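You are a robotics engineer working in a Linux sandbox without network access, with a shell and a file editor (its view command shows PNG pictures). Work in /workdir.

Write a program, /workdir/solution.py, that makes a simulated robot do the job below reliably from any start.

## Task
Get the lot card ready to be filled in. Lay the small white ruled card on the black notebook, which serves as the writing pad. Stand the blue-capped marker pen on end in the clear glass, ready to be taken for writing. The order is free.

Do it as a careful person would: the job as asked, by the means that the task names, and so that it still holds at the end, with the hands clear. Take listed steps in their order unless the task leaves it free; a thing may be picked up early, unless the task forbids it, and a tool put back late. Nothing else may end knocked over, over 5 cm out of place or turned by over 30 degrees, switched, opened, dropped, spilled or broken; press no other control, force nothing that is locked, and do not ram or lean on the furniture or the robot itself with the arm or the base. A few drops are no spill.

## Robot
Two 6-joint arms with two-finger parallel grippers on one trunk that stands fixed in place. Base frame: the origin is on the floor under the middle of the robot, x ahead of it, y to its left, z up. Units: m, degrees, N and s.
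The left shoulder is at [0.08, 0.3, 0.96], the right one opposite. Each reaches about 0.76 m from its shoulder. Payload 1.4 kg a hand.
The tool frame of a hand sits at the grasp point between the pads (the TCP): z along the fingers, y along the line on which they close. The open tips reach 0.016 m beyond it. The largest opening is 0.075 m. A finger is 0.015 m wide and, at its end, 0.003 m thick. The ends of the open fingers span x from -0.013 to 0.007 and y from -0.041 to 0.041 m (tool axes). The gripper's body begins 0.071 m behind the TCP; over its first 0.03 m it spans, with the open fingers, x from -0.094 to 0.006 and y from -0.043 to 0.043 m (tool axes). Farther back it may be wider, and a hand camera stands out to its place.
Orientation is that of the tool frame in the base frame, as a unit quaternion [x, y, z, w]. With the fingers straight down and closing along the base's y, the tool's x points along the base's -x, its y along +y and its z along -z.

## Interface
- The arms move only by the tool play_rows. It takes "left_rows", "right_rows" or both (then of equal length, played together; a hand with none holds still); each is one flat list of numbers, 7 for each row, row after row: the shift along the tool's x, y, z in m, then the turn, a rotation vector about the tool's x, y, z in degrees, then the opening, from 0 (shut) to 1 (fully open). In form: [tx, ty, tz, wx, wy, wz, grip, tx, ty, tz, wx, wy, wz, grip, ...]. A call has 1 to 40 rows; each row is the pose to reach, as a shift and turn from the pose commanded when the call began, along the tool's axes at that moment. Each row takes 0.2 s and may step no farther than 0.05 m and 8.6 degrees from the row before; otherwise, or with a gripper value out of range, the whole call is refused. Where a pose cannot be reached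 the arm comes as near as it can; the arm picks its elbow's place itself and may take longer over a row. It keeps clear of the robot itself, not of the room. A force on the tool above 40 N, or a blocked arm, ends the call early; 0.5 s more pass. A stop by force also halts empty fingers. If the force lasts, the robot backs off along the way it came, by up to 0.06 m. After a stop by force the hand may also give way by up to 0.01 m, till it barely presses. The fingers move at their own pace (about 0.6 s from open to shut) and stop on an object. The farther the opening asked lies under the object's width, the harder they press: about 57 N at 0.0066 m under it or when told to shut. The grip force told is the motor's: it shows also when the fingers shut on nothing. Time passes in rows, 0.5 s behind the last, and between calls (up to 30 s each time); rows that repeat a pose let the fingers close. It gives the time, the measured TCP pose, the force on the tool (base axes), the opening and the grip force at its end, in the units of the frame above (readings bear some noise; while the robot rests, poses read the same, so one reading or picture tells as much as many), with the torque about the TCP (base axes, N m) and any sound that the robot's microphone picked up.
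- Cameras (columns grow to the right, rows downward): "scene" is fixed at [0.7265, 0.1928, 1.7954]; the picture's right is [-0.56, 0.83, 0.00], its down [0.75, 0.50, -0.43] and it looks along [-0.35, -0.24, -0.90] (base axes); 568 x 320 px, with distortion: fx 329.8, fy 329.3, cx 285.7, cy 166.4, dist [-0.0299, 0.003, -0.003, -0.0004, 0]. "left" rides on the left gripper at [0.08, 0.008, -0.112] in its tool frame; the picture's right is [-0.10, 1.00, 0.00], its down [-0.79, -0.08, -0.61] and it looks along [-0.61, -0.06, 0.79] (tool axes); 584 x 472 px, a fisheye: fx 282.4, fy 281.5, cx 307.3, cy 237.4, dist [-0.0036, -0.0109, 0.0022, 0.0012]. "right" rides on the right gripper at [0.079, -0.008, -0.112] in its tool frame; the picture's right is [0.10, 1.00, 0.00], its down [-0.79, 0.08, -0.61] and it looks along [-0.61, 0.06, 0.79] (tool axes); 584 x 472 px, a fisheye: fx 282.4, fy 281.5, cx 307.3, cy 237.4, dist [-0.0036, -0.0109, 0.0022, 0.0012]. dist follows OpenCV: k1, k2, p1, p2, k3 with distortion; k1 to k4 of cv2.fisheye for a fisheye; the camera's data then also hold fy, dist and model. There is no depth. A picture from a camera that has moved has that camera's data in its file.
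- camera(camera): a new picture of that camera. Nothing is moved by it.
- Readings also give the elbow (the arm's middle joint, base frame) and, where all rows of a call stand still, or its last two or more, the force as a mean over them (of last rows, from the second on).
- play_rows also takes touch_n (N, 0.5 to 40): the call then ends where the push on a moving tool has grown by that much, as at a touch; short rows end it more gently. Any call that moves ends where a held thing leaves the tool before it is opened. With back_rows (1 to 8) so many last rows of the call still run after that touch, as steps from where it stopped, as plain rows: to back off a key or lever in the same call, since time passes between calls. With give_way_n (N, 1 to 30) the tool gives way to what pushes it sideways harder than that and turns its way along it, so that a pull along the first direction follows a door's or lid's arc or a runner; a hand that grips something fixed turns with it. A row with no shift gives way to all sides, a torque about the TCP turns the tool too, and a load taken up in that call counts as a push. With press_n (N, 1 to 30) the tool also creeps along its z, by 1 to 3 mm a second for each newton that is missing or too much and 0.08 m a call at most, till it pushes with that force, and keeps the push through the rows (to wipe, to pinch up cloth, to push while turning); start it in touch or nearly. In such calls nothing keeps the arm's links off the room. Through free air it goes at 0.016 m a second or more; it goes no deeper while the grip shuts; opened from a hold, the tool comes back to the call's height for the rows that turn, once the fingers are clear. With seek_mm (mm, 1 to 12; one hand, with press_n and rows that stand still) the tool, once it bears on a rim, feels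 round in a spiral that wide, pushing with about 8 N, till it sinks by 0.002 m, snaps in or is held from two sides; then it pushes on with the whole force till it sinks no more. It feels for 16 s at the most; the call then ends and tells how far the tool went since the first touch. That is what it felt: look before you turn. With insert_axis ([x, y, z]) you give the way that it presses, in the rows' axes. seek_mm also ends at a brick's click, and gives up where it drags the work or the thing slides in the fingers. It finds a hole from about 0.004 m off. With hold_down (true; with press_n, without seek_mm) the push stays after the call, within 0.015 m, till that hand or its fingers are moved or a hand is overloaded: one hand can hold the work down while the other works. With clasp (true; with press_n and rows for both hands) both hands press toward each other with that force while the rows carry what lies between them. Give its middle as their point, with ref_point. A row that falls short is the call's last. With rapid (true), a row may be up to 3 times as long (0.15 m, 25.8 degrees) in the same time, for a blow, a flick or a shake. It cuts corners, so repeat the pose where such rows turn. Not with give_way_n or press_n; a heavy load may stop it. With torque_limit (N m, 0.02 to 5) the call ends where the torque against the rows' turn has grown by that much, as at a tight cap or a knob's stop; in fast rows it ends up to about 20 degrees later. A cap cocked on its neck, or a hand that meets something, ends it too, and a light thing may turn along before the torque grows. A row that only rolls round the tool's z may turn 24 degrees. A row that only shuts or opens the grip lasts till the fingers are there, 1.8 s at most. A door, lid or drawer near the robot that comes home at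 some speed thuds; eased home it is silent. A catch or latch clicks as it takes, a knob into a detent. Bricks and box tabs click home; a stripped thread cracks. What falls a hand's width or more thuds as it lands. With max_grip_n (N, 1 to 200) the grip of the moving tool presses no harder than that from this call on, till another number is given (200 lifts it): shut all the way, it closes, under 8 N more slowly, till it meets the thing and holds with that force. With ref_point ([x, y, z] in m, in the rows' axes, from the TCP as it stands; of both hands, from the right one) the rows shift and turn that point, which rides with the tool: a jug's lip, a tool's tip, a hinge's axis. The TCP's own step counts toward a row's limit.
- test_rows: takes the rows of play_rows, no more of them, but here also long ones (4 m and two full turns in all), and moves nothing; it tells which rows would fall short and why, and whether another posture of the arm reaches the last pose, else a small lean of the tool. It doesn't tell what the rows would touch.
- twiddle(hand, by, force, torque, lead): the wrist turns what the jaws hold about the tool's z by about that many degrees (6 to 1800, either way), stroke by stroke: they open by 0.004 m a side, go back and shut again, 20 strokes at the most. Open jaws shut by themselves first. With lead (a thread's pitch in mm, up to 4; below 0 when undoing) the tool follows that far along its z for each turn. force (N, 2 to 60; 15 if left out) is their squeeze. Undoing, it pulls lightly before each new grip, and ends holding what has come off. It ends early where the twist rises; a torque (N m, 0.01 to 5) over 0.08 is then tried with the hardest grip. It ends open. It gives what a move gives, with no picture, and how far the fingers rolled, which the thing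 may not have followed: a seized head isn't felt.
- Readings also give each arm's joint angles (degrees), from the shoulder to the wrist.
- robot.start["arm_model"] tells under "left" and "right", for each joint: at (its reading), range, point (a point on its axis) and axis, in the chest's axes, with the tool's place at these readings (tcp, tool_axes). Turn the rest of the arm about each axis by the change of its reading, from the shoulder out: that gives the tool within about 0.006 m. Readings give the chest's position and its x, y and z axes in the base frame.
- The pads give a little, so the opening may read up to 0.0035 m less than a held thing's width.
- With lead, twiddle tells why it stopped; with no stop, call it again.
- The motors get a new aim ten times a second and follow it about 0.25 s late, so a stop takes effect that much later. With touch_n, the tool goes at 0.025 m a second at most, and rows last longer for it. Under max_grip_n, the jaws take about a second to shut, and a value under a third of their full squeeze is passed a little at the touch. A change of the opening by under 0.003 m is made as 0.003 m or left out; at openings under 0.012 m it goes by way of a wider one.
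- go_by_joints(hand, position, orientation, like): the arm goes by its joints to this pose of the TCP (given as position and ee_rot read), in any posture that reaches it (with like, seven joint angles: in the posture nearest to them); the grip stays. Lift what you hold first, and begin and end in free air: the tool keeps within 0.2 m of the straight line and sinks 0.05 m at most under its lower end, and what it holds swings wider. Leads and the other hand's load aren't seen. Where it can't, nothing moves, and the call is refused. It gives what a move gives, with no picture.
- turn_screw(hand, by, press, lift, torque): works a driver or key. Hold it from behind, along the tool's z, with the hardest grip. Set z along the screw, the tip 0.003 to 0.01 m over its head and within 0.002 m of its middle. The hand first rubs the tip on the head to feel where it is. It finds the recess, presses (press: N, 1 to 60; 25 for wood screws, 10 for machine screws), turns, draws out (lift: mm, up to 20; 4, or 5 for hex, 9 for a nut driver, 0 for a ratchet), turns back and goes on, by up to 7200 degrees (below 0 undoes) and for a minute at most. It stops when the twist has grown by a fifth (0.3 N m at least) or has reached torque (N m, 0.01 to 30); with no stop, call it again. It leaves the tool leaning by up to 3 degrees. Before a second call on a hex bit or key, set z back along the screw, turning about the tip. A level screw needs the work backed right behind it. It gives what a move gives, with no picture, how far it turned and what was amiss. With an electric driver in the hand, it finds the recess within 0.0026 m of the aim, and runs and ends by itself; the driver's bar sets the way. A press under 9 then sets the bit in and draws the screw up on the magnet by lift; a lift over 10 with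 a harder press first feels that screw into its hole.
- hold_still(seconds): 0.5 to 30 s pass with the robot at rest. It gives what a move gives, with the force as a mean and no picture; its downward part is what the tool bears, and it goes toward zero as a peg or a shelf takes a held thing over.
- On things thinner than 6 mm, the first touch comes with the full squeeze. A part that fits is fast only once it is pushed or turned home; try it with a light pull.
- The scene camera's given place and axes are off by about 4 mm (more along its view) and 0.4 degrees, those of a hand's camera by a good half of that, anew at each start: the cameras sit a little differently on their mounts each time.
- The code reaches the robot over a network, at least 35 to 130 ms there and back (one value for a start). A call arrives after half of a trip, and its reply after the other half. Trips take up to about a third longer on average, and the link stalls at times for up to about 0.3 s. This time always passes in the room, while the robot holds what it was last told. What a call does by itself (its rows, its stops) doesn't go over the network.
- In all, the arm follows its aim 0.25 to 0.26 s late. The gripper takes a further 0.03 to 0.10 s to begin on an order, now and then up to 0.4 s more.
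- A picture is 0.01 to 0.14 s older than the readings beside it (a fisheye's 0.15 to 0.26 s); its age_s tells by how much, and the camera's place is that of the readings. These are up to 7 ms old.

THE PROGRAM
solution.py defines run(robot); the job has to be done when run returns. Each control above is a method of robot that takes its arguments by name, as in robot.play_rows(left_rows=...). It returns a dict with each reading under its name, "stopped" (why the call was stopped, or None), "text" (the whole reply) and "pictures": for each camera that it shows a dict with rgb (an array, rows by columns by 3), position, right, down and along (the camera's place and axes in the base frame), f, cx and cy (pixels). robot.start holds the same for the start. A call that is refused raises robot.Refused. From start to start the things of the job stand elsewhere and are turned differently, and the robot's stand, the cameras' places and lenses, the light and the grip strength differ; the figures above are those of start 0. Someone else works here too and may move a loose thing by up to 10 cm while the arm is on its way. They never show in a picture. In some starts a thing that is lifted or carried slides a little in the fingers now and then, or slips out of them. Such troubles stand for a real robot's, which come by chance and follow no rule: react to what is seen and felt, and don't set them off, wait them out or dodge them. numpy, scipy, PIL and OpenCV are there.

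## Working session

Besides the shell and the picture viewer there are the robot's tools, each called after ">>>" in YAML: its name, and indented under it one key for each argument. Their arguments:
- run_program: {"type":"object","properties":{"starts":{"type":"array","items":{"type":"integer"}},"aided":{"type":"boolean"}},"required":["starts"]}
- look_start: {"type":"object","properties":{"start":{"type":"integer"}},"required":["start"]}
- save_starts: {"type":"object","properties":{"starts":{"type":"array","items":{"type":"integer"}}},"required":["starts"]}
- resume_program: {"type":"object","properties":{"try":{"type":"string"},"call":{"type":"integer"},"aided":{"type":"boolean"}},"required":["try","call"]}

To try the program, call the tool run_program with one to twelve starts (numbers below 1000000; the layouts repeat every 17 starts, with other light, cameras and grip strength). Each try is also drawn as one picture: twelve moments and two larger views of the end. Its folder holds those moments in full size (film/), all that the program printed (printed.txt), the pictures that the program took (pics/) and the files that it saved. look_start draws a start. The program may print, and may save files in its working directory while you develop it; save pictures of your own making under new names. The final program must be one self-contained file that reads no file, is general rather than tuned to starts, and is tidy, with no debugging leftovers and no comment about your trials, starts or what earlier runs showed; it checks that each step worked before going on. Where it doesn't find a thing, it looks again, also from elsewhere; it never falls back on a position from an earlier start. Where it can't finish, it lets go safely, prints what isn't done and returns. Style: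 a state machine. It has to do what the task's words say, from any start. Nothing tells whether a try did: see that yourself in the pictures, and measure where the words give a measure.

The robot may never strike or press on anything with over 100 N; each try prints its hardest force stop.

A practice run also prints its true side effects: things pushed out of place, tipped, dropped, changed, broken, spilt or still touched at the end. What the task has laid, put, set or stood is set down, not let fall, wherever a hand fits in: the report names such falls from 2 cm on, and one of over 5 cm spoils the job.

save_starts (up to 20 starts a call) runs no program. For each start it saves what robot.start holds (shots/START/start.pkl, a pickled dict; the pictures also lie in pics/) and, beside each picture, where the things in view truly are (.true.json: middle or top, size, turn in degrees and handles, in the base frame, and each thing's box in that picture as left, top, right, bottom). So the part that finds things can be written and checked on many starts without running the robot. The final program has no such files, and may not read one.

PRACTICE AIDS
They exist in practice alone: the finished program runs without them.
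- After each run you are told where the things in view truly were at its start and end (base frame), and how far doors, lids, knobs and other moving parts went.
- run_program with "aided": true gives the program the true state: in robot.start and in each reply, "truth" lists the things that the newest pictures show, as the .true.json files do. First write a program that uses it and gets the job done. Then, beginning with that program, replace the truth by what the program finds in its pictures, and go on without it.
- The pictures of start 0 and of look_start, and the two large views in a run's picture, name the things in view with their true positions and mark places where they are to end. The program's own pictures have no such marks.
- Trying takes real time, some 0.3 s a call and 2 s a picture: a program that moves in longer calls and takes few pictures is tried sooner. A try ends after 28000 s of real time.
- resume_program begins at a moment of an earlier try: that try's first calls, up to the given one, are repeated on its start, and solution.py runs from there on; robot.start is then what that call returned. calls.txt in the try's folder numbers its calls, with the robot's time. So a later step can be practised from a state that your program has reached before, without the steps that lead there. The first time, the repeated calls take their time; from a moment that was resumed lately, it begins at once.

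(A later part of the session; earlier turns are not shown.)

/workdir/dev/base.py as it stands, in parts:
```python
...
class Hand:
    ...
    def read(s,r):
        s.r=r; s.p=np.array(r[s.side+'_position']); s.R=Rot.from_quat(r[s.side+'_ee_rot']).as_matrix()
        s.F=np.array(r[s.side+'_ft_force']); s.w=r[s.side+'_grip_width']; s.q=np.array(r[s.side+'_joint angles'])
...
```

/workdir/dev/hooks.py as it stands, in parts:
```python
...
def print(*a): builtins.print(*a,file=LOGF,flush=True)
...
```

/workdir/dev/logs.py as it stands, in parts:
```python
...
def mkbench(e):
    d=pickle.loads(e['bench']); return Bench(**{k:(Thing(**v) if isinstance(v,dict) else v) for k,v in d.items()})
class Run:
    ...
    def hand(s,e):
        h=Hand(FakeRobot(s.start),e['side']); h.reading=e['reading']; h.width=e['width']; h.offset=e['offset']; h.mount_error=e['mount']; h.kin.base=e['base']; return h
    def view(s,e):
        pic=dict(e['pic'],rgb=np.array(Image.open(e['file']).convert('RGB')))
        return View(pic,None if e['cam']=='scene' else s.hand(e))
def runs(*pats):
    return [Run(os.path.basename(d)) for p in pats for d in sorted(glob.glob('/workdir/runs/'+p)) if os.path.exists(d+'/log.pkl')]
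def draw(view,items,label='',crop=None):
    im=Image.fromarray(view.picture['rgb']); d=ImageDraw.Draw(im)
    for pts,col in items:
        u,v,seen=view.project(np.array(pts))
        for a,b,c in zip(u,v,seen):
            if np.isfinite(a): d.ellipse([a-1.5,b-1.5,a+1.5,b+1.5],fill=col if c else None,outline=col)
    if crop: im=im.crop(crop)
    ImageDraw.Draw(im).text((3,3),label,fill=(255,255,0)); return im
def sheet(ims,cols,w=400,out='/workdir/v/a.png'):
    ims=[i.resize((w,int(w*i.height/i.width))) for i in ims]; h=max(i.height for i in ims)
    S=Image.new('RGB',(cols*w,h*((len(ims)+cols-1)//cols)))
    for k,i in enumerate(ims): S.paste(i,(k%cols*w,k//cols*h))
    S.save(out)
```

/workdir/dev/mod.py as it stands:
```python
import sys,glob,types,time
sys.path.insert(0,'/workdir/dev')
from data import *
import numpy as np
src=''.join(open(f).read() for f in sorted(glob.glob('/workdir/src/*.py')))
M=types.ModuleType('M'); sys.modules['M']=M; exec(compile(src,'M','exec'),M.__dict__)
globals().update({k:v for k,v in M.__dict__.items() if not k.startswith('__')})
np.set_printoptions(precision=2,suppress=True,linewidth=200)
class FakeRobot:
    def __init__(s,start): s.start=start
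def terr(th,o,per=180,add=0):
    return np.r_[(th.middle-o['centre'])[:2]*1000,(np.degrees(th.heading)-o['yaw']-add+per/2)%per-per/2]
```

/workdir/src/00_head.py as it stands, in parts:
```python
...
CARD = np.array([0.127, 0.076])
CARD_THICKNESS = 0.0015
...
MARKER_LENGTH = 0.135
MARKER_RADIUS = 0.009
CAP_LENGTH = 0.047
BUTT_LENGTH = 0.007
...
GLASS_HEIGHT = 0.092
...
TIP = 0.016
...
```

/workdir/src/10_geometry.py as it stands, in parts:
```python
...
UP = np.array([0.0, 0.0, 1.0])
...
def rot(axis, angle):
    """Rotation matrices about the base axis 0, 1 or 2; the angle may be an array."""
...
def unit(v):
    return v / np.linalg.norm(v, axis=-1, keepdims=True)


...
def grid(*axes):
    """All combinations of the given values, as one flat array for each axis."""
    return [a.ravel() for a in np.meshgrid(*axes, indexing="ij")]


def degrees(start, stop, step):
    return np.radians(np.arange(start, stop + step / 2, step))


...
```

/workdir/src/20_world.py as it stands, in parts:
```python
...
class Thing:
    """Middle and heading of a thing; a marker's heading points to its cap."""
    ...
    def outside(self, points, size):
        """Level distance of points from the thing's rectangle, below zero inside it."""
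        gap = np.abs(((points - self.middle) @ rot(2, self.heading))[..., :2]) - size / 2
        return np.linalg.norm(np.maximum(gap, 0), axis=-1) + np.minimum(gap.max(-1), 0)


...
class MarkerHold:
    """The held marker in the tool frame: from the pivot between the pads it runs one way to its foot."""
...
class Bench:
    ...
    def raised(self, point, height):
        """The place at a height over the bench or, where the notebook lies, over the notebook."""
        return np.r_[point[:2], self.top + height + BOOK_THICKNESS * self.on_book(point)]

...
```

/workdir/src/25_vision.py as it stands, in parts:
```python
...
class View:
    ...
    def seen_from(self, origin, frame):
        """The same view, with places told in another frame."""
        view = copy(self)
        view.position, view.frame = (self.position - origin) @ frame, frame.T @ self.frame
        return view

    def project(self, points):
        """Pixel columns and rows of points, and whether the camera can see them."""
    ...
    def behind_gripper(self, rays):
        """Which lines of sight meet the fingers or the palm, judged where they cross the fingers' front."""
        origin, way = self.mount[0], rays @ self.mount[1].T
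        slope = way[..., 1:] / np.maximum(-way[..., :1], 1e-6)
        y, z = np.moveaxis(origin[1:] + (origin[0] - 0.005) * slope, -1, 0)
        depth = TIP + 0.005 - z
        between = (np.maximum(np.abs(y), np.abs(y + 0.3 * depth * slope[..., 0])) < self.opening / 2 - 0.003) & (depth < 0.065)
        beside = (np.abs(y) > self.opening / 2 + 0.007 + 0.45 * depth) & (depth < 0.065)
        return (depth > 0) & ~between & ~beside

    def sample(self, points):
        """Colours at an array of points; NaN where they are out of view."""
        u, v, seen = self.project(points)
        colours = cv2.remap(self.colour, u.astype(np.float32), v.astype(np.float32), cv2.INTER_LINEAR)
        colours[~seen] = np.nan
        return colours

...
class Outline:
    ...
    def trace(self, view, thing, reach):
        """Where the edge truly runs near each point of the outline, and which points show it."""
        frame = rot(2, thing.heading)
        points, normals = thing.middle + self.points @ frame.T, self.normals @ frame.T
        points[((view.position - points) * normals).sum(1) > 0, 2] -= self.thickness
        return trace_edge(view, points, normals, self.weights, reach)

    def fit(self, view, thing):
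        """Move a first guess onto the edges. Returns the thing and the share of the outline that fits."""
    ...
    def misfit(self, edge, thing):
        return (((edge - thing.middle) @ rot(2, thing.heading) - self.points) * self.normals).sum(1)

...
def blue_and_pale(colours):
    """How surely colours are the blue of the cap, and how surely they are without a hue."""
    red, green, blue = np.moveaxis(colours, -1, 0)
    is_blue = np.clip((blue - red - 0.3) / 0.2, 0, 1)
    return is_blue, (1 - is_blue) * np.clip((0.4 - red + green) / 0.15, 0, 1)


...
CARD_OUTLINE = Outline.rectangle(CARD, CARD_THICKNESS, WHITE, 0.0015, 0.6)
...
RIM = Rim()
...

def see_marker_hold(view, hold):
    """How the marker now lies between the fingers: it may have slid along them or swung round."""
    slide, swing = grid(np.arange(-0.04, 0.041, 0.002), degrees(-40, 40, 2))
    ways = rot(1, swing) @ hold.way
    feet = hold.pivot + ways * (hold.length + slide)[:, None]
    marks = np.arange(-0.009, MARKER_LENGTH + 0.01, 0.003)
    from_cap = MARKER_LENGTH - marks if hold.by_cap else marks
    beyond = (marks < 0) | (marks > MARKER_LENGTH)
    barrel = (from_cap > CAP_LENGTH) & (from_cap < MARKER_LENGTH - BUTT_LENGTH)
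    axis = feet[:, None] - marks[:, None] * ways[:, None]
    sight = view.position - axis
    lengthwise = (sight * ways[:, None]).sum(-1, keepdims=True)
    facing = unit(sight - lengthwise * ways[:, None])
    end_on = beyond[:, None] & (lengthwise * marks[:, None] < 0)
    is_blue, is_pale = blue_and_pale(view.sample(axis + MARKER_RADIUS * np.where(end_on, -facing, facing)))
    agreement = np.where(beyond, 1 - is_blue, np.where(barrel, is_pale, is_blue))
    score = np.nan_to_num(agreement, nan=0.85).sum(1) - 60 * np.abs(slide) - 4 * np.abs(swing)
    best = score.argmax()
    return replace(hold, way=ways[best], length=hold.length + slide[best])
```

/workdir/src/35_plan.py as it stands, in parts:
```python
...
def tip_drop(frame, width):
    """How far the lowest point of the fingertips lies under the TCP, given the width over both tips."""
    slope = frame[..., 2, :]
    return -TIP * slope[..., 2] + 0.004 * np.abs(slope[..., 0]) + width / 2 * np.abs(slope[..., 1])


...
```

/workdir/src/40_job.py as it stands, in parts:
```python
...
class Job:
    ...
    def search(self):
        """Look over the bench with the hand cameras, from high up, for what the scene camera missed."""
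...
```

View /workdir/v/a.png

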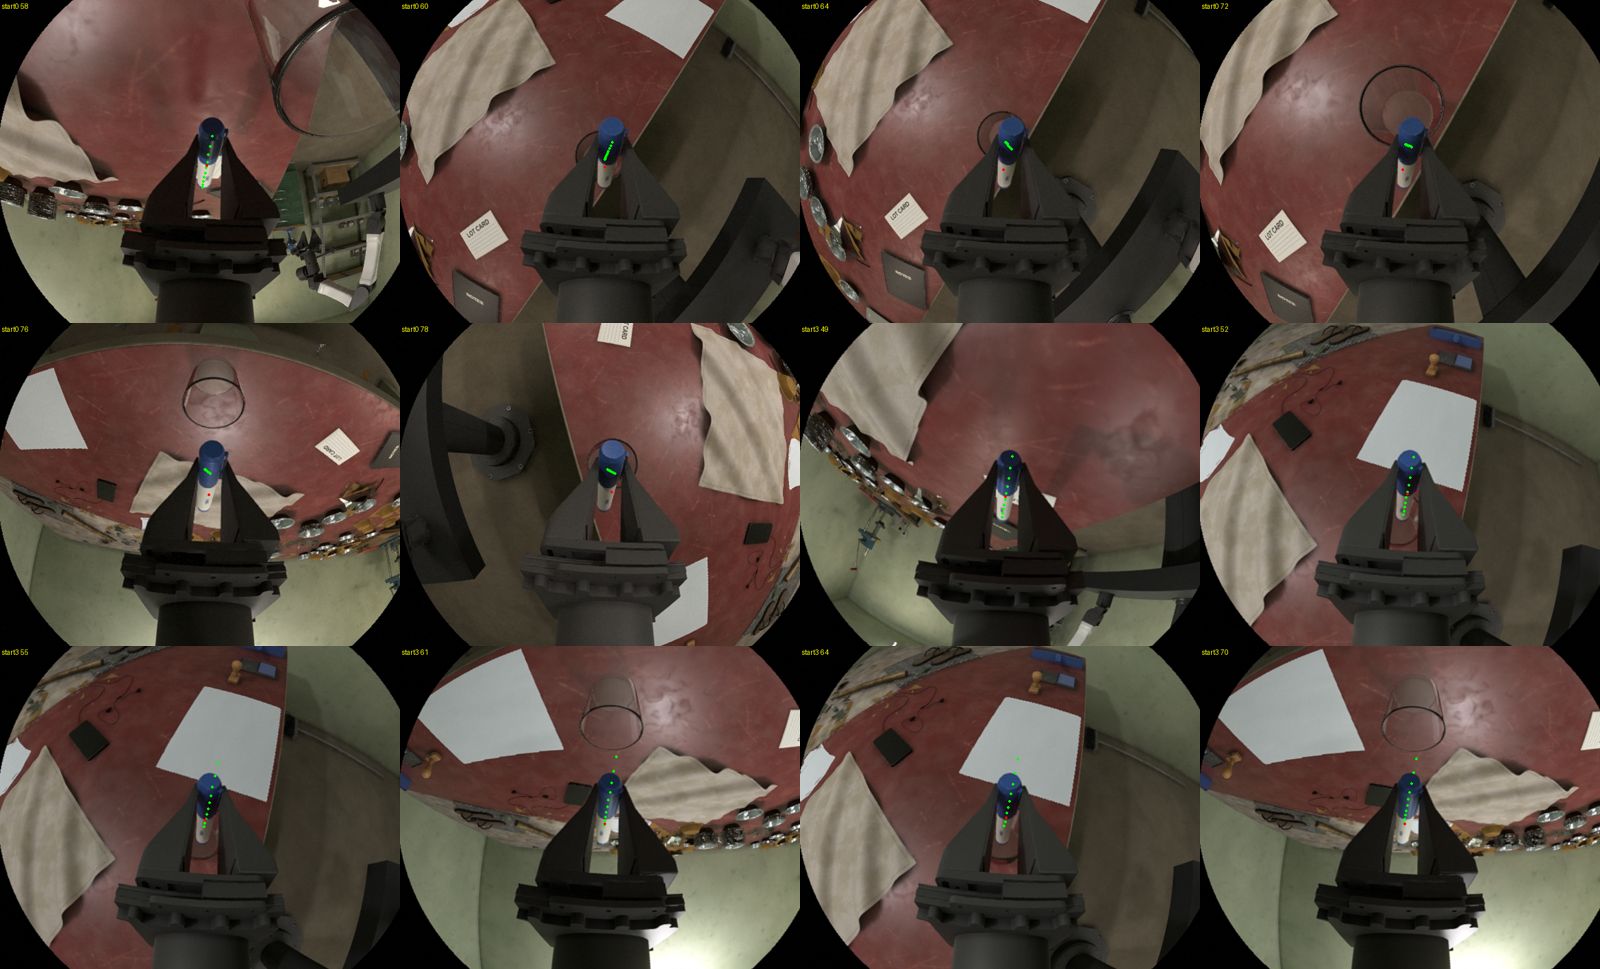

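```bash
cd /workdir && cat > dev/ed.py <<'EOF'
def sub(f,a,b,cnt=1):
    f='/workdir/'+f; s=open(f).read(); assert a in s,(f,a); open(f,'w').write(s.replace(a,b,cnt))
def between(f,a,b,new):
    f='/workdir/'+f; s=open(f).read(); i=s.index(a); j=s.index(b,i) if b else len(s); open(f,'w').write(s[:i]+new+s[j:])
EOF
PYTHONPATH=dev python - <<'EOF'
from ed import *
between('src/25_vision.py',"def see_marker_hold(",None,'''def marker_hits(origin, rays, feet, ways):
    """For several guesses at a marker and several rays: how far from its foot each ray meets it; NaN if not at all."""
    offset = origin - feet
    start, rate = -(offset * ways).sum(1, keepdims=True), -ways @ rays.T
    a, b = np.maximum(1 - rate ** 2, 1e-9), offset @ rays.T - start * rate
    gap = b ** 2 - a * ((offset ** 2).sum(1, keepdims=True) - start ** 2 - MARKER_RADIUS ** 2)
    enter, leave = (start + rate * (sign * np.sqrt(np.maximum(gap, 0)) - b) / a for sign in (-1, 1))
    hit = (gap > 0) & (np.maximum(enter, leave) > 0) & (np.minimum(enter, leave) < MARKER_LENGTH)
    return np.where(hit, np.clip(enter, 0, MARKER_LENGTH), np.nan)


def see_marker_hold(view, hold):
    """How the marker now lies between the fingers: it may have slid along them or swung round."""
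    pitch, aside = grid(degrees(-75, 10, 0.7), degrees(-7.5, 7.5, 1.5))
    rays = unit(np.c_[np.sin(pitch), aside - view.position[1] / 0.15, np.cos(pitch)])
    colours = view.sample(view.position + rays[None])[0]
    seen = np.isfinite(colours[:, 0])
    rays, colours = rays[seen], colours[seen]
    is_blue, is_pale = blue_and_pale(colours)
    if is_blue.sum() < 10:
        return hold
    is_white = is_pale * np.clip((colours[:, 1] - np.average(colours[:, 1], weights=is_blue) - 0.4) / 0.3, 0, 1)
    slide, swing, sink = grid(np.arange(-0.03, 0.031, 0.003), degrees(-60, 60, 2), [-0.003, 0, 0.003])
    ways = rot(1, swing) @ hold.way
    pivots = hold.pivot + sink[:, None] * np.cross(ways, [0, 1, 0])
    place = marker_hits(view.position, rays, pivots + ways * (hold.length + slide)[:, None], ways)
    from_cap = MARKER_LENGTH - place if hold.by_cap else place
    barrel = (from_cap > CAP_LENGTH) & (from_cap < MARKER_LENGTH - BUTT_LENGTH)
    score = ((from_cap <= CAP_LENGTH) @ (2 * is_blue - 1) + barrel @ (1.5 * is_white - 1)
             - 700 * np.abs(slide) - 30 * np.abs(swing) - 1000 * np.abs(sink))
    best = score.argmax()
    return replace(hold, pivot=pivots[best], way=ways[best], length=hold.length + slide[best])
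''')
EOF
cat > dev/t_hold.py <<'EOF'
from logs import *
ims=[]; np.set_printoptions(precision=0)
for r in runs(*sys.argv[1:]):
    H0=None; last=-9
    for k,e in enumerate(r.log):
        if e['hold'] and 'way' in e['hold'] and e['cam']!='scene':
            if e['state']=='TAKE_MARKER': H0=MarkerHold(**e['hold']); print(r.name,'plan',(H0.foot-H0.way*MARKER_LENGTH/2)*1000,'%.0f'%np.degrees(np.arctan2(*H0.way[[0,2]])),H0.by_cap); n=0
            n+=1
            if n>7: continue
            v=r.view(e); h=r.hand(e); p,R=h.pose; t0=time.time()
            H=see_marker_hold(v.seen_from(p,R),H0)
            pts=p+(H.foot-np.outer(np.linspace(0,MARKER_LENGTH,10),H.way))@R.T
            print('  ',e['n'],(H.foot-H.way*MARKER_LENGTH/2)*1000,'ang %.0f'%np.degrees(np.arctan2(*H.way[[0,2]])),'len %.0f'%(H.length*1000),'true',(e['T']['marker pen']['centre']+r.shift-p)@R*1000,'foot moved %.0f'%(1000*np.linalg.norm(H.foot-H0.foot)),'%.2fs'%(time.time()-t0))
            ims.append(draw(v,[(pts,(0,255,0))],r.name[4:]+' %d'%e['n'],(200,60,420,340)))
sheet(ims[:24],8,200)
EOF
python dev/t_hold.py '013*' '018*'; for s in 5 12; do echo == $s; grep -v "^RECOVER\|^SURVEY\|standing 1" runs/018_start$s/printed.txt | cut -c1-150 | sed -n 4,16p; done
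```

```text
013_start0 plan [48.  0. 10.] 90 False
   40 [47.  0. 13.] ang 90 len 115 true [49.  3. 12.] foot moved 3 0.18s
   42 [50.  0. 16.] ang 86 len 118 true [44.  6.  8.] foot moved 11 0.07s
   49 [48.  0. 10.] ang 90 len 115 true [45.  5. 10.] foot moved 0 0.00s
013_start3 plan [-46.  -0.  24.] -75 True
   35 [-43.  -0.  33.] ang -67 len 115 true [-42.  -1.  23.] foot moved 19 0.07s
   38 [-45.  -0.  26.] ang -73 len 115 true [-39.   5.  20.] foot moved 4 0.07s
   44 [-46.  -0.  24.] ang -75 len 115 true [-38.   6.  21.] foot moved 0 0.06s
018_start0 plan [-41.  -0.  33.] -60 True
   58 [-40.  -0.  35.] ang -60 len 115 true [-33.   1.  30.] foot moved 3 0.06s
   60 [-39.  -0.  37.] ang -58 len 115 true [-35.  -2.  27.] foot moved 7 0.15s
   64 [-36.  -0.  35.] ang -58 len 112 true [-37.  -3.  26.] foot moved 8 0.06s
   72 [-39.  -0.  37.] ang -58 len 115 true [-38.  -3.  26.] foot moved 7 0.06s
   76 [-38.  -0.  33.] ang -62 len 112 true [-38.   3.  27.] foot moved 3 0.06s
   78 [-33.  -0.  43.] ang -48 len 115 true [-34.   3.  27.] foot moved 27 0.06s
   86 [-33.  -0.  43.] ang -48 len 115 true [-35.   3.  27.] foot moved 27 0.06s
018_start12 plan [-36.  -0.  38.] -50 True
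   91 [-33.  -0.  42.] ang -48 len 115 true [-27.   4.  34.] foot moved 7 0.06s
018_start3 plan [-43.  -0.  32.] -65 True
   49 [-43.  -0.  38.] ang -59 len 118 true [-45.  -0.  34.] foot moved 13 0.06s
   52 [-28.  -0.  51.] ang -39 len 115 true [-47.   1.  40.] foot moved 55 0.06s
   55 [-26.  -0.  52.] ang -37 len 115 true [-47.  -1.  36.] foot moved 59 0.06s
   61 [-41.  -0.  35.] ang -57 len 115 true [-52.   0.  34.] foot moved 13 0.07s
   64 [-28.  -0.  51.] ang -39 len 115 true [-47.   0.  39.] foot moved 55 0.06s
   70 [-46.  -0.  40.] ang -59 len 121 true [-53.  -0.  34.] foot moved 14 0.06s
   72 [-26.  -0.  52.] ang -37 len 115 true [-47.  -1.  39.] foot moved 59 0.06s
018_start3 plan [-43.  -0.  32.] -65 True
   97 [-42.  -0.  35.] ang -65 len 115 true [-36.  -1.  29.] foot moved 3 0.06s
   100 [-42.  -0.  35.] ang -65 len 115 true [-39.  -1.  33.] foot moved 3 0.06s
   107 [-26.  -0.  52.] ang -37 len 115 true [-37.   4.  29.] foot moved 59 0.06s
   112 [-26.  -0.  52.] ang -37 len 115 true [-35.   5.  28.] foot moved 59 0.06s
== 5
    shift [ 2.4 -4.5  4.2]
INSPECT_GLASS t=47 call 25 c[ 2 -5] b[ 3 -5] m[ 2 -6] g[ 0 -6]
TAKE_MARKER t=52 call 27 c[ 2 -5] b[ 3 -5] m[ 2 -6] g[-10   0]
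TAKE_MARKER: the marker is not under the hand
INSPECT_GLASS t=60 call 33 c[ 2 -5] b[ 4 -5] m[ 2 -6] g[ 0 -7]
TAKE_MARKER t=64 call 35 c[ 2 -5] b[ 4 -5] m[ 2 -6] g[-9 -1]
TAKE_MARKER: the marker is not under the hand
INSPECT_GLASS t=74 call 42 c[ 2 -5] b[ 4 -5] m[ 3 -6] g[ 0 -6]
TAKE_MARKER t=78 call 44 c[ 2 -5] b[ 4 -5] m[ 3 -6] g[-9 -1]
TAKE_MARKER: the marker is not under the hand
INSPECT_GLASS t=86 call 50 c[ 2 -5] b[ 3 -5] m[ 3 -6] g[ 0 -6]
TAKE_MARKER t=90 call 52 c[ 2 -5] b[ 3 -5] m[ 3 -6] g[-10   0]
TAKE_MARKER: the marker is not under the hand
== 12
    shift [ 5.2 -1.3  5.7]
INSPECT_GLASS t=48 call 25 c[ 5 -1] b[6 0] m[ 5 -2] g[ 3 -1]
TAKE_MARKER t=53 call 27 c[ 5 -1] b[6 0] m[ 5 -2] g[  7 -10]
TAKE_MARKER t=62 call 33 c[ 5 -1] b[6 0] m[23 -5] g[  7 -10]
TAKE_MARKER t=68 call 39 c[ 5 -1] b[6 0] m[25 -1] g[  7 -10]
TAKE_MARKER t=75 call 46 c[ 5 -1] b[6 0] m[24 -1] g[  7 -10]
TAKE_MARKER t=82 call 53 c[ 5 -1] b[6 0] m[27 -1] g[  7 -10]
TAKE_MARKER t=88 call 59 c[ 5 -1] b[6 0] m[25 -1] g[  7 -10]
TAKE_MARKER t=92 call 63 c[ 5 -1] b[6 0] m[26 -3] g[  7 -10]
TAKE_MARKER t=99 call 70 c[ 5 -1] b[6 0] m[25 -2] g[  7 -10]
TAKE_MARKER t=109 call 77 c[ 5 -1] b[6 0] m[28 -3] g[  7 -10]
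TAKE_MARKER t=115 call 83 c[ 5 -1] b[6 0] m[27 -3] g[  7 -10]
    [held marker pen t=125.4] [-27.1   3.7  33.9] tilt 1
```

```bash
cd /workdir && cat > dev/t_press.py <<'EOF'
from logs import *
ims=[]; np.set_printoptions(precision=0)
for r in runs(*sys.argv[1:]):
    n=0
    for k,e in enumerate(r.log):
        if e['state'] in('SLIDE_CARD','CENTRE_CARD') and e['cam']!='scene':
            v=r.view(e); h=r.hand(e); p,R=h.pose; b=mkbench(e); tip=p+R[:,2]*TIP; T=e['T']['lot card']
            g=CARD_OUTLINE.search(v,b.raised(tip,CARD_THICKNESS),.07); c,share=CARD_OUTLINE.fit(v,g)
            tr=Thing(np.array(T['centre'])+r.shift,np.radians(T['yaw']))
            bad=share<.6 or c.outside(tip,CARD)>-.003
            vis=v.project(tr.middle+CARD_OUTLINE.points@rot(2,tr.heading).T)[2].mean()
            print(r.name,e['n'],'share %.2f vis %.2f'%(share,vis),'inside %.0f true %.0f'%(-1000*c.outside(tip,CARD),-1000*tr.outside(tip,CARD)),(c.middle-tr.middle)*1000,'tilt',T['tilt'],'BAD'*int(bad))
            if bad and n<4:
                n+=1; ims.append(draw(v,[(c.middle+CARD_OUTLINE.points@rot(2,c.heading).T,(0,255,0)),([tip],(255,0,0))],r.name[4:]+' %d %.2f'%(e['n'],share),(60,40,540,400)))
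sheet(ims[:16],4,400)
EOF
python dev/t_press.py '018*' | awk 'NR%2'
```

```text
018_start0 158 share 0.58 vis 0.58 inside 16 true 16 [-1. -2.  0.] tilt 0 BAD
018_start0 249 share 0.58 vis 0.58 inside 17 true 18 [-1. -1.  0.] tilt 0 BAD
018_start0 263 share 0.58 vis 0.58 inside 15 true 15 [1. 1. 0.] tilt 0 BAD
018_start0 277 share 0.58 vis 0.54 inside 17 true 17 [0. 1. 0.] tilt 0 BAD
018_start0 291 share 0.58 vis 0.54 inside 17 true 16 [1. 0. 0.] tilt 0 BAD
018_start0 305 share 0.58 vis 0.58 inside 35 true 35 [1. 1. 0.] tilt 0 BAD
018_start0 314 share 0.67 vis 0.71 inside 26 true 26 [-1. -2.  0.] tilt 0 
018_start0 318 share 0.71 vis 0.71 inside 16 true 16 [-1. -3.  0.] tilt 0 
018_start0 325 share 0.58 vis 0.58 inside 17 true 16 [-1. -2.  0.] tilt 0 BAD
018_start0 339 share 0.58 vis 0.58 inside 14 true 15 [-1. -2.  0.] tilt 0 BAD
018_start12 119 share 0.58 vis 0.58 inside 16 true 17 [ 0. -0.  0.] tilt 0 BAD
018_start12 133 share 0.33 vis 0.38 inside 10 true 16 [-8.  1.  0.] tilt 0 BAD
018_start12 147 share 0.33 vis 0.38 inside 9 true 15 [-7.  1.  0.] tilt 0 BAD
018_start12 161 share 0.33 vis 0.38 inside 9 true 16 [-8.  0.  0.] tilt 0 BAD
018_start12 175 share 0.38 vis 0.46 inside 8 true 16 [-8. -0.  0.] tilt 0 BAD
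018_start12 189 share 0.38 vis 0.46 inside 8 true 15 [-9.  1.  0.] tilt 0 BAD
018_start12 203 share 0.58 vis 0.58 inside 16 true 15 [-0.  1.  0.] tilt 0 BAD
018_start12 212 share 0.71 vis 0.71 inside 29 true 33 [-2. -3.  0.] tilt 0 
018_start12 216 share 0.79 vis 0.83 inside 13 true 12 [-3. -1.  0.] tilt 0 
018_start12 228 share 0.62 vis 0.54 inside 36 true 37 [-2. -3.  0.] tilt 0 
018_start12 232 share 0.62 vis 0.62 inside 27 true 24 [-3. -3.  0.] tilt 0 
018_start12 262 share 0.58 vis 0.71 inside 35 true 36 [-3. -1.  0.] tilt 0 BAD
018_start12 271 share 0.71 vis 0.67 inside 36 true 32 [-2. -4.  0.] tilt 0 
018_start12 275 share 0.62 vis 0.67 inside 34 true 28 [-2. -5.  0.] tilt 0 
018_start3 132 share 0.42 vis 0.38 inside 19 true 15 [ 5. -2.  0.] tilt 0 BAD
018_start3 146 share 0.46 vis 0.38 inside 21 true 15 [ 7. -3.  0.] tilt 0 BAD
018_start3 160 share 0.54 vis 0.50 inside 33 true 37 [ 7. -3.  0.] tilt 0 BAD
018_start3 174 share 0.50 vis 0.50 inside 26 true 36 [ 8. -7.  0.] tilt 0 BAD
018_start3 183 share 0.62 vis 0.62 inside 25 true 30 [ 2. -5.  0.] tilt 0 
018_start3 187 share 0.71 vis 0.67 inside 19 true 17 [-2.  1.  0.] tilt 0 
018_start3 194 share 0.67 vis 0.67 inside 34 true 34 [1. 1. 0.] tilt 0 
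018_start3 198 share 0.67 vis 0.67 inside 33 true 32 [-2.  0.  0.] tilt 0 
018_start5 139 share 0.71 vis 0.71 inside 38 true 38 [ 1. -0.  0.] tilt 0 
018_start5 143 share 0.83 vis 0.83 inside 23 true 19 [-1. -5.  0.] tilt 0 
018_start5 150 share 0.62 vis 0.75 inside 34 true 32 [-1. -2.  0.] tilt 0 
018_start5 154 share 0.71 vis 0.67 inside 29 true 25 [-3. -2.  0.] tilt 0 
```

View /workdir/v/a.png

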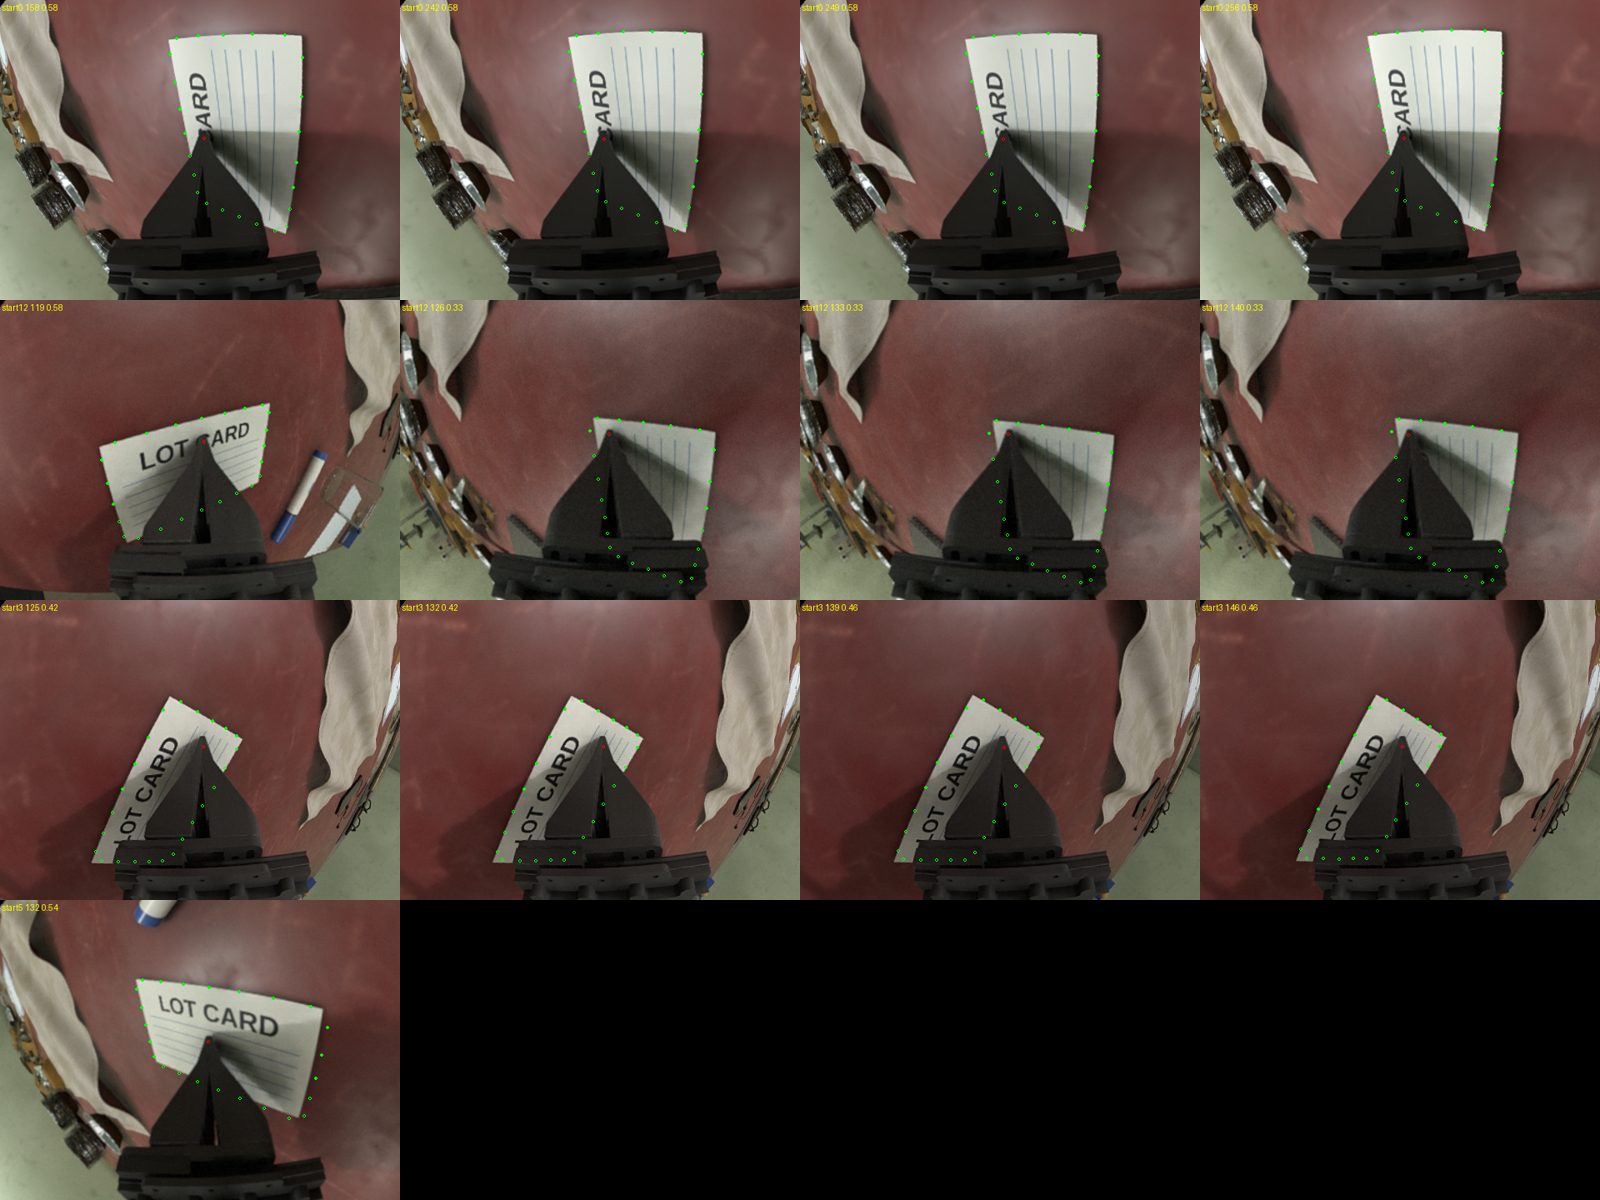

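```bash
cd /workdir && cat > dev/t_z.py <<'EOF'
from logs import *
np.set_printoptions(precision=1)
for r in runs(*sys.argv[1:]):
    zs=[];best=[]
    for k,e in enumerate(r.log):
        if e['state'] in('SLIDE_CARD',) and e['cam']!='scene' and len(zs)<10:
            v=r.view(e); h=r.hand(e); p,R=h.pose; b=mkbench(e); T=e['T']['lot card']
            zs.append((p[2]-tip_drop(R,.004)-b.top-CARD_THICKNESS)*1000)
            tr=Thing(np.r_[(np.array(T['centre'])+r.shift)[:2],b.top+CARD_THICKNESS],np.radians(T['yaw']))
            res=[]
            for dz in np.arange(-.008,.0081,.001):
                c,sh=CARD_OUTLINE.fit(v,Thing(tr.middle+dz*UP,tr.heading)); ed,f=CARD_OUTLINE.trace(v,c,.006); m=CARD_OUTLINE.misfit(ed,c)[f]; res.append(np.mean(np.minimum(np.abs(m),.002)))
            best.append(np.argmin(res)-8)
    print(r.name,'shift',r.shift*1000,'contact',np.array(zs),'vis plane',np.array(best))
    for e in r.log:
        if e['state']=='INSPECT_GLASS' and e['cam']!='scene':
            v=r.view(e); b=mkbench(e); t=np.array(e['T']['tumbler']['centre'])+r.shift; out=[]
            for dz in (-.016,-.012,-.008,-.004,0,.004):
                g,s=RIM.search(v,np.r_[t[:2],b.top+GLASS_HEIGHT+dz],.03); out.append('%d: %.2f %s'%(dz*1000,s,((g.middle-t)[:2]*1000).round().astype(int)))
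            print('   ',' | '.join(out),'view',unit(t+.046*UP-v.position).round(1)); break
EOF
python dev/t_z.py '013*' '018*'; grep -m1 -A8 '"tumbler"' shots/0/pics/000_scene.true.json | tr -d '\n ' | cut -c1-300
```

```text
013_start0 shift [-4.6  3.3  2.3] contact [  1.4  -1.2   1.1  -0.3   0.9   1.1   1.1 -12.4] vis plane [ 8  5  8 -3  8  8  7 -7]
    -16: 0.49 [3 0] | -12: 0.92 [0 0] | -8: 1.00 [-3 -2] | -4: 1.00 [-7 -1] | 0: 1.00 [-7 -1] | 4: 0.89 [-11  -2] view [ 0.6  0.1 -0.8]
013_start3 shift [-6.  -8.7  4.3] contact [6.3 2.6 4.8 4.  2.6 1.7] vis plane [-7  5  8  8  7  7]
    -16: 0.43 [ 0 -2] | -12: 0.50 [ 4 -2] | -8: 0.91 [ 0 -3] | -4: 0.99 [-2 -2] | 0: 0.99 [-5 -2] | 4: 0.95 [-8 -2] view [ 0.5  0.  -0.8]
018_start0 shift [-4.6  3.3  2.5] contact [-1.2 -1.  -1.5 -1.8 -0.5 -1.  -0.5 -0.9 -0.  -0.4] vis plane [-1 -1 -2 -1 -1 -1  0 -1  0 -1]
    -16: 0.50 [4 1] | -12: 0.97 [0 0] | -8: 1.00 [-3  0] | -4: 1.00 [-6 -1] | 0: 0.98 [-8 -1] | 4: 0.83 [-11  -1] view [ 0.6  0.1 -0.8]
018_start12 shift [ 5.2 -1.3  5.7] contact [-1.2 -7.5 -7.4 -7.1 -6.4 -6.6 -7.1 -7.1 -6.9 -6.3] vis plane [ 8  5  8  8 -4  8 -3 -6  8  7]
    -16: 0.36 [ 19 -16] | -12: 0.32 [ 14 -15] | -8: 0.34 [18 -8] | -4: 0.42 [13 -8] | 0: 0.40 [ 1 -8] | 4: 0.69 [-3 -7] view [ 0.8 -0.  -0.6]
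018_start3 shift [-6.  -8.7  4.3] contact [5.6 5.5 6.3 5.4 6.5 5.8 6.5 5.6 5.4 4.4] vis plane [ 6  1  2  2  1  1  2 -8 -8  1]
    -16: 0.42 [6 2] | -12: 0.40 [3 2] | -8: 0.62 [ 2 -1] | -4: 0.93 [-1 -1] | 0: 0.98 [-5 -1] | 4: 0.98 [-9  0] view [ 0.7 -0.1 -0.7]
018_start5 shift [ 2.4 -4.5  4.2] contact [-3.8 -2.3 -1.9 -1.9 -1.4 -4.3 -3.3 -3.4] vis plane [7 0 1 1 1 8 8 8]
    -16: 0.35 [7 0] | -12: 0.36 [1 9] | -8: 0.62 [-2  5] | -4: 0.73 [-6  5] | 0: 0.74 [-12   5] | 4: 0.54 [-16   6] view [ 0.8 -0.  -0.6]
{"time_s":0.0,"things":[{"name":"lotcard","centre":[0.613,0.03,0.783],"size":[0.127,0.076,0.002],"yaw":-113.0,"tilt":0,"foot_top_z":[0.782,0.784],"box":[243,230,286,279]},{"name":"notebook","centre":[0.554,0.275,0.788],"size":[0.155,0.21,0.013],"yaw":-164.0,"tilt":0,"foot_top_z":[0.782,0.795],"box":
numpy/_core/fromnumeric.py:3860: RuntimeWarning: Mean of empty slice.
  return _methods._mean(a, axis=axis, dtype=dtype,
numpy/_core/_methods.py:144: RuntimeWarning: invalid value encountered in scalar divide
  ret = ret.dtype.type(ret / rcount)
```

```bash
cd /workdir && PYTHONPATH=dev python - <<'EOF'
from ed import *
between('src/25_vision.py',"    is_white = is_pale","    best = score.argmax()\n    return replace(hold, pivot",'''    is_light = np.clip((colours[:, 0] - np.average(colours[:, 0], weights=is_blue) - 0.3) / 0.3, 0, 1)
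    slide, swing, sink = grid(np.arange(-0.09, 0.031, 0.003), degrees(-60, 60, 2), [-0.003, 0, 0.003])
    ways = rot(1, swing) @ hold.way
    pivots = hold.pivot + sink[:, None] * np.cross(ways, [0, 1, 0])
    place = marker_hits(view.position, rays, pivots + ways * (hold.length + slide)[:, None], ways)
    from_cap = MARKER_LENGTH - place if hold.by_cap else place
    barrel = (from_cap > CAP_LENGTH) & (from_cap < MARKER_LENGTH - BUTT_LENGTH)
    score = ((from_cap <= CAP_LENGTH) @ (2 * is_blue - 1) + barrel @ (is_pale * (0.7 + 0.8 * is_light) - 1)
             - 700 * np.abs(slide) - 40 * np.abs(swing) - 1000 * np.abs(sink))
''')
EOF
python dev/t_hold.py '013*' '018*'
```

```text
013_start0 plan [48.  0. 10.] 90 False
   40 [51.  0. 10.] ang 90 len 118 true [49.  3. 12.] foot moved 3 0.44s
   42 [50.  0. 15.] ang 84 len 118 true [44.  6.  8.] foot moved 13 0.19s
   49 [48.  0. 10.] ang 90 len 115 true [45.  5. 10.] foot moved 0 0.00s
013_start3 plan [-46.  -0.  24.] -75 True
   35 [-43.  -0.  33.] ang -67 len 115 true [-42.  -1.  23.] foot moved 19 0.20s
   38 [-45.  -0.  28.] ang -73 len 115 true [-39.   5.  20.] foot moved 7 0.20s
   44 [-45.  -0.  28.] ang -73 len 115 true [-38.   6.  21.] foot moved 7 0.18s
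018_start0 plan [-41.  -0.  33.] -60 True
   58 [-40.  -0.  35.] ang -60 len 115 true [-33.   1.  30.] foot moved 3 0.18s
   60 [-40.  -0.  35.] ang -60 len 115 true [-35.  -2.  27.] foot moved 3 0.17s
   64 [-40.  -0.  35.] ang -60 len 115 true [-37.  -3.  26.] foot moved 3 0.15s
   72 [-40.  -0.  35.] ang -60 len 115 true [-38.  -3.  26.] foot moved 3 0.16s
   76 [-38.  -0.  33.] ang -62 len 112 true [-38.   3.  27.] foot moved 3 0.16s
   78 [-38.  -0.  38.] ang -56 len 115 true [-34.   3.  27.] foot moved 11 0.16s
   86 [-38.  -0.  38.] ang -56 len 115 true [-35.   3.  27.] foot moved 11 0.30s
018_start12 plan [-36.  -0.  38.] -50 True
   91 [-33.  -0.  42.] ang -48 len 115 true [-27.   4.  34.] foot moved 7 0.17s
018_start3 plan [-43.  -0.  32.] -65 True
   49 [-43.  -0.  38.] ang -59 len 118 true [-45.  -0.  34.] foot moved 13 0.19s
   52 [-45.  -0.  35.] ang -63 len 118 true [-47.   1.  40.] foot moved 5 0.19s
   55 [-43.  -0.  38.] ang -59 len 118 true [-47.  -1.  36.] foot moved 13 0.20s
   61 [-46.  -0.  40.] ang -59 len 121 true [-52.   0.  34.] foot moved 14 0.19s
   64 [-45.  -0.  35.] ang -63 len 118 true [-47.   0.  39.] foot moved 5 0.18s
   70 [-46.  -0.  40.] ang -59 len 121 true [-53.  -0.  34.] foot moved 14 0.17s
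   72 [-43.  -0.  38.] ang -59 len 118 true [-47.  -1.  39.] foot moved 13 0.17s
018_start3 plan [-43.  -0.  32.] -65 True
   97 [-42.  -0.  35.] ang -65 len 115 true [-36.  -1.  29.] foot moved 3 0.15s
   100 [-39.  -0.  34.] ang -65 len 112 true [-39.  -1.  33.] foot moved 4 0.22s
   107 [-40.  -0.  32.] ang -63 len 112 true [-37.   4.  29.] foot moved 5 0.18s
   112 [-40.  -0.  32.] ang -63 len 112 true [-35.   5.  28.] foot moved 5 0.19s
```

View /workdir/v/a.png

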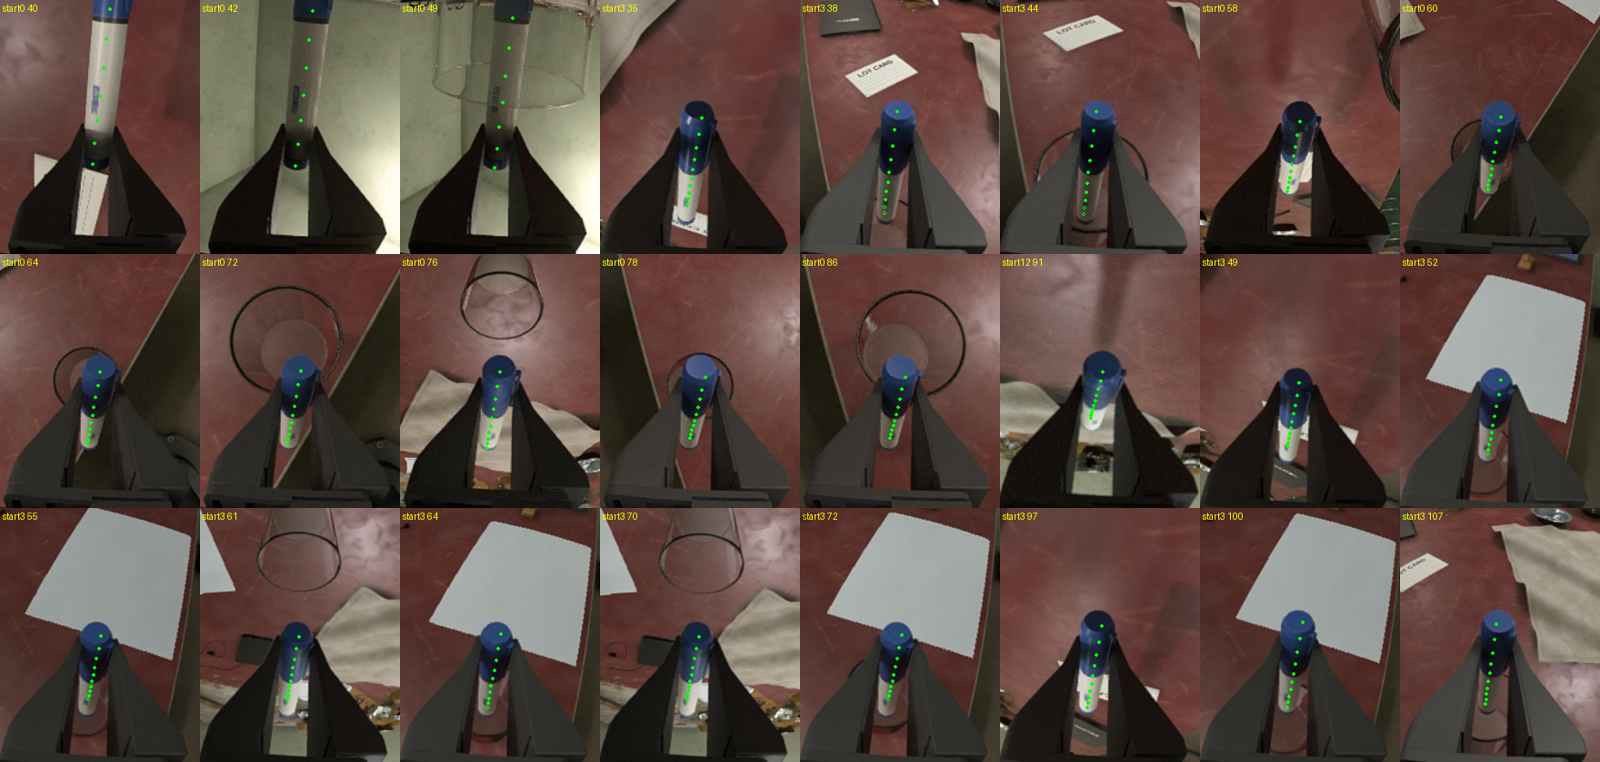

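```bash
cd /workdir && PYTHONPATH=dev python - <<'EOF'
from ed import *
between('src/25_vision.py',"def marker_hits(",None,'''def marker_hits(origin, rays, feet, ways):
    """For several guesses at a marker and several rays, all in one plane: how far from its foot each ray meets it."""
    sides = np.cross(ways, [0, 1, 0])
    offset = origin - feet
    start, aside = (-(offset * axes).sum(1, keepdims=True) for axes in (ways, sides))
    rate = (ways @ rays.T) / (sides @ rays.T + 1e-9)
    enter, leave = (start - rate * (aside - side * np.sign(aside) * MARKER_RADIUS) for side in (1, -1))
    hit = (np.maximum(enter, leave) > 0) & (np.minimum(enter, leave) < MARKER_LENGTH) & (aside * (sides @ rays.T) > 0)
    return np.where(hit, np.clip(enter, 0, MARKER_LENGTH), np.nan)


def see_marker_hold(view, hold):
    """How the marker now lies between the fingers: it may have slid along them or swung round."""
    pitch = degrees(-56, 10, 0.25)
    rays = np.c_[np.sin(pitch), 0 * pitch, np.cos(pitch)]
    side = np.cross(hold.way, [0, 1, 0])
    depth = np.clip(np.abs((hold.pivot - view.position) @ side / (rays @ side + 1e-9)), 0.11, 0.24)
    points = (view.position + depth[:, None] * rays) * [1, 0, 1]
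    colours = view.sample(points + np.outer([-0.002, 0, 0.002], [0, 1, 0])[:, None])[:, :].mean(0)
    seen = np.isfinite(colours[:, 0])
    rays, colours = rays[seen], colours[seen]
    is_blue, is_pale = blue_and_pale(colours)
    if is_blue.sum() < 3:
        return hold
    is_light = np.clip((colours[:, 0] - np.average(colours[:, 0], weights=is_blue) - 0.3) / 0.3, 0, 1)
    slide, swing, sink = grid(np.arange(-0.09, 0.031, 0.002), degrees(-60, 60, 1.5), [-0.003, -0.0015, 0, 0.0015, 0.003])
    ways = rot(1, swing) @ hold.way
    pivots = hold.pivot + sink[:, None] * np.cross(ways, [0, 1, 0])
    place = marker_hits(view.position, rays, pivots + ways * (hold.length + slide)[:, None], ways)
    from_cap = MARKER_LENGTH - place if hold.by_cap else place
    barrel = (from_cap > CAP_LENGTH) & (from_cap < MARKER_LENGTH - BUTT_LENGTH)
    score = ((from_cap <= CAP_LENGTH) @ (2 * is_blue - 1) + barrel @ (is_pale * (0.8 + 0.8 * is_light) - 1)
             - 200 * np.abs(slide) - 25 * np.abs(swing) - 500 * np.abs(sink))
    best = score.argmax()
    return replace(hold, pivot=pivots[best], way=ways[best], length=hold.length + slide[best])
''')
sub('src/25_vision.py',"self.opening / 2 - 0.003) & (depth < 0.065)","self.opening / 2 - 0.003) & (depth < 0.073)")
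sub('src/25_vision.py',"[:, None])[:, :].mean(0)","[:, None]).mean(0)")
EOF
python dev/t_hold.py '013*' '018*'
```

```text
013_start0 plan [48.  0. 10.] 90 False
   40 [50.  0. 10.] ang 90 len 117 true [49.  3. 12.] foot moved 2 0.31s
   42 [51.  0.  9.] ang 92 len 119 true [44.  6.  8.] foot moved 5 0.12s
   49 [48.  0. 10.] ang 90 len 115 true [45.  5. 10.] foot moved 0 0.00s
013_start3 plan [-46.  -0.  24.] -75 True
   35 [-41.  -0.  30.] ang -68 len 113 true [-42.  -1.  23.] foot moved 17 0.12s
   38 [-45.  -0.  28.] ang -74 len 115 true [-39.   5.  20.] foot moved 6 0.15s
   44 [-45.  -0.  27.] ang -75 len 115 true [-38.   6.  21.] foot moved 3 0.13s
018_start0 plan [-41.  -0.  33.] -60 True
   58 [-37.  -0.  35.] ang -58 len 113 true [-33.   1.  30.] foot moved 6 0.14s
   60 [-40.  -0.  35.] ang -60 len 115 true [-35.  -2.  27.] foot moved 3 0.13s
   64 [-37.  -0.  35.] ang -58 len 113 true [-37.  -3.  26.] foot moved 6 0.14s
   72 [-40.  -0.  35.] ang -60 len 115 true [-38.  -3.  26.] foot moved 3 0.13s
   76 [-36.  -0.  33.] ang -60 len 111 true [-38.   3.  27.] foot moved 5 0.14s
   78 [-36.  -0.  37.] ang -56 len 113 true [-34.   3.  27.] foot moved 12 0.15s
   86 [-36.  -0.  37.] ang -56 len 113 true [-35.   3.  27.] foot moved 12 0.15s
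018_start12 plan [-36.  -0.  38.] -50 True
   91 [-32.  -0.  40.] ang -49 len 113 true [-27.   4.  34.] foot moved 6 0.15s
018_start3 plan [-43.  -0.  32.] -65 True
   49 [-44.  -0.  39.] ang -59 len 119 true [-45.  -0.  34.] foot moved 13 0.11s
   52 [-24.  -0.  51.] ang -35 len 113 true [-47.   1.  40.] foot moved 62 0.27s
   55 [-22.  -0.  49.] ang -35 len 111 true [-47.  -1.  36.] foot moved 62 0.13s
   61 [-46.  -0.  40.] ang -59 len 121 true [-52.   0.  34.] foot moved 14 0.13s
   64 [-24.  -0.  51.] ang -35 len 113 true [-47.   0.  39.] foot moved 62 0.12s
   70 [-46.  -0.  40.] ang -59 len 121 true [-53.  -0.  34.] foot moved 14 0.12s
   72 [-24.  -0.  51.] ang -35 len 113 true [-47.  -1.  39.] foot moved 62 0.10s
018_start3 plan [-43.  -0.  32.] -65 True
   97 [-36.  -0.  37.] ang -58 len 111 true [-36.  -1.  29.] foot moved 17 0.10s
   100 [-34.  -0.  40.] ang -54 len 111 true [-39.  -1.  33.] foot moved 24 0.10s
   107 [-42.  -0.  35.] ang -64 len 115 true [-37.   4.  29.] foot moved 5 0.14s
   112 [-41.  -0.  36.] ang -64 len 115 true [-35.   5.  28.] foot moved 6 0.12s
```

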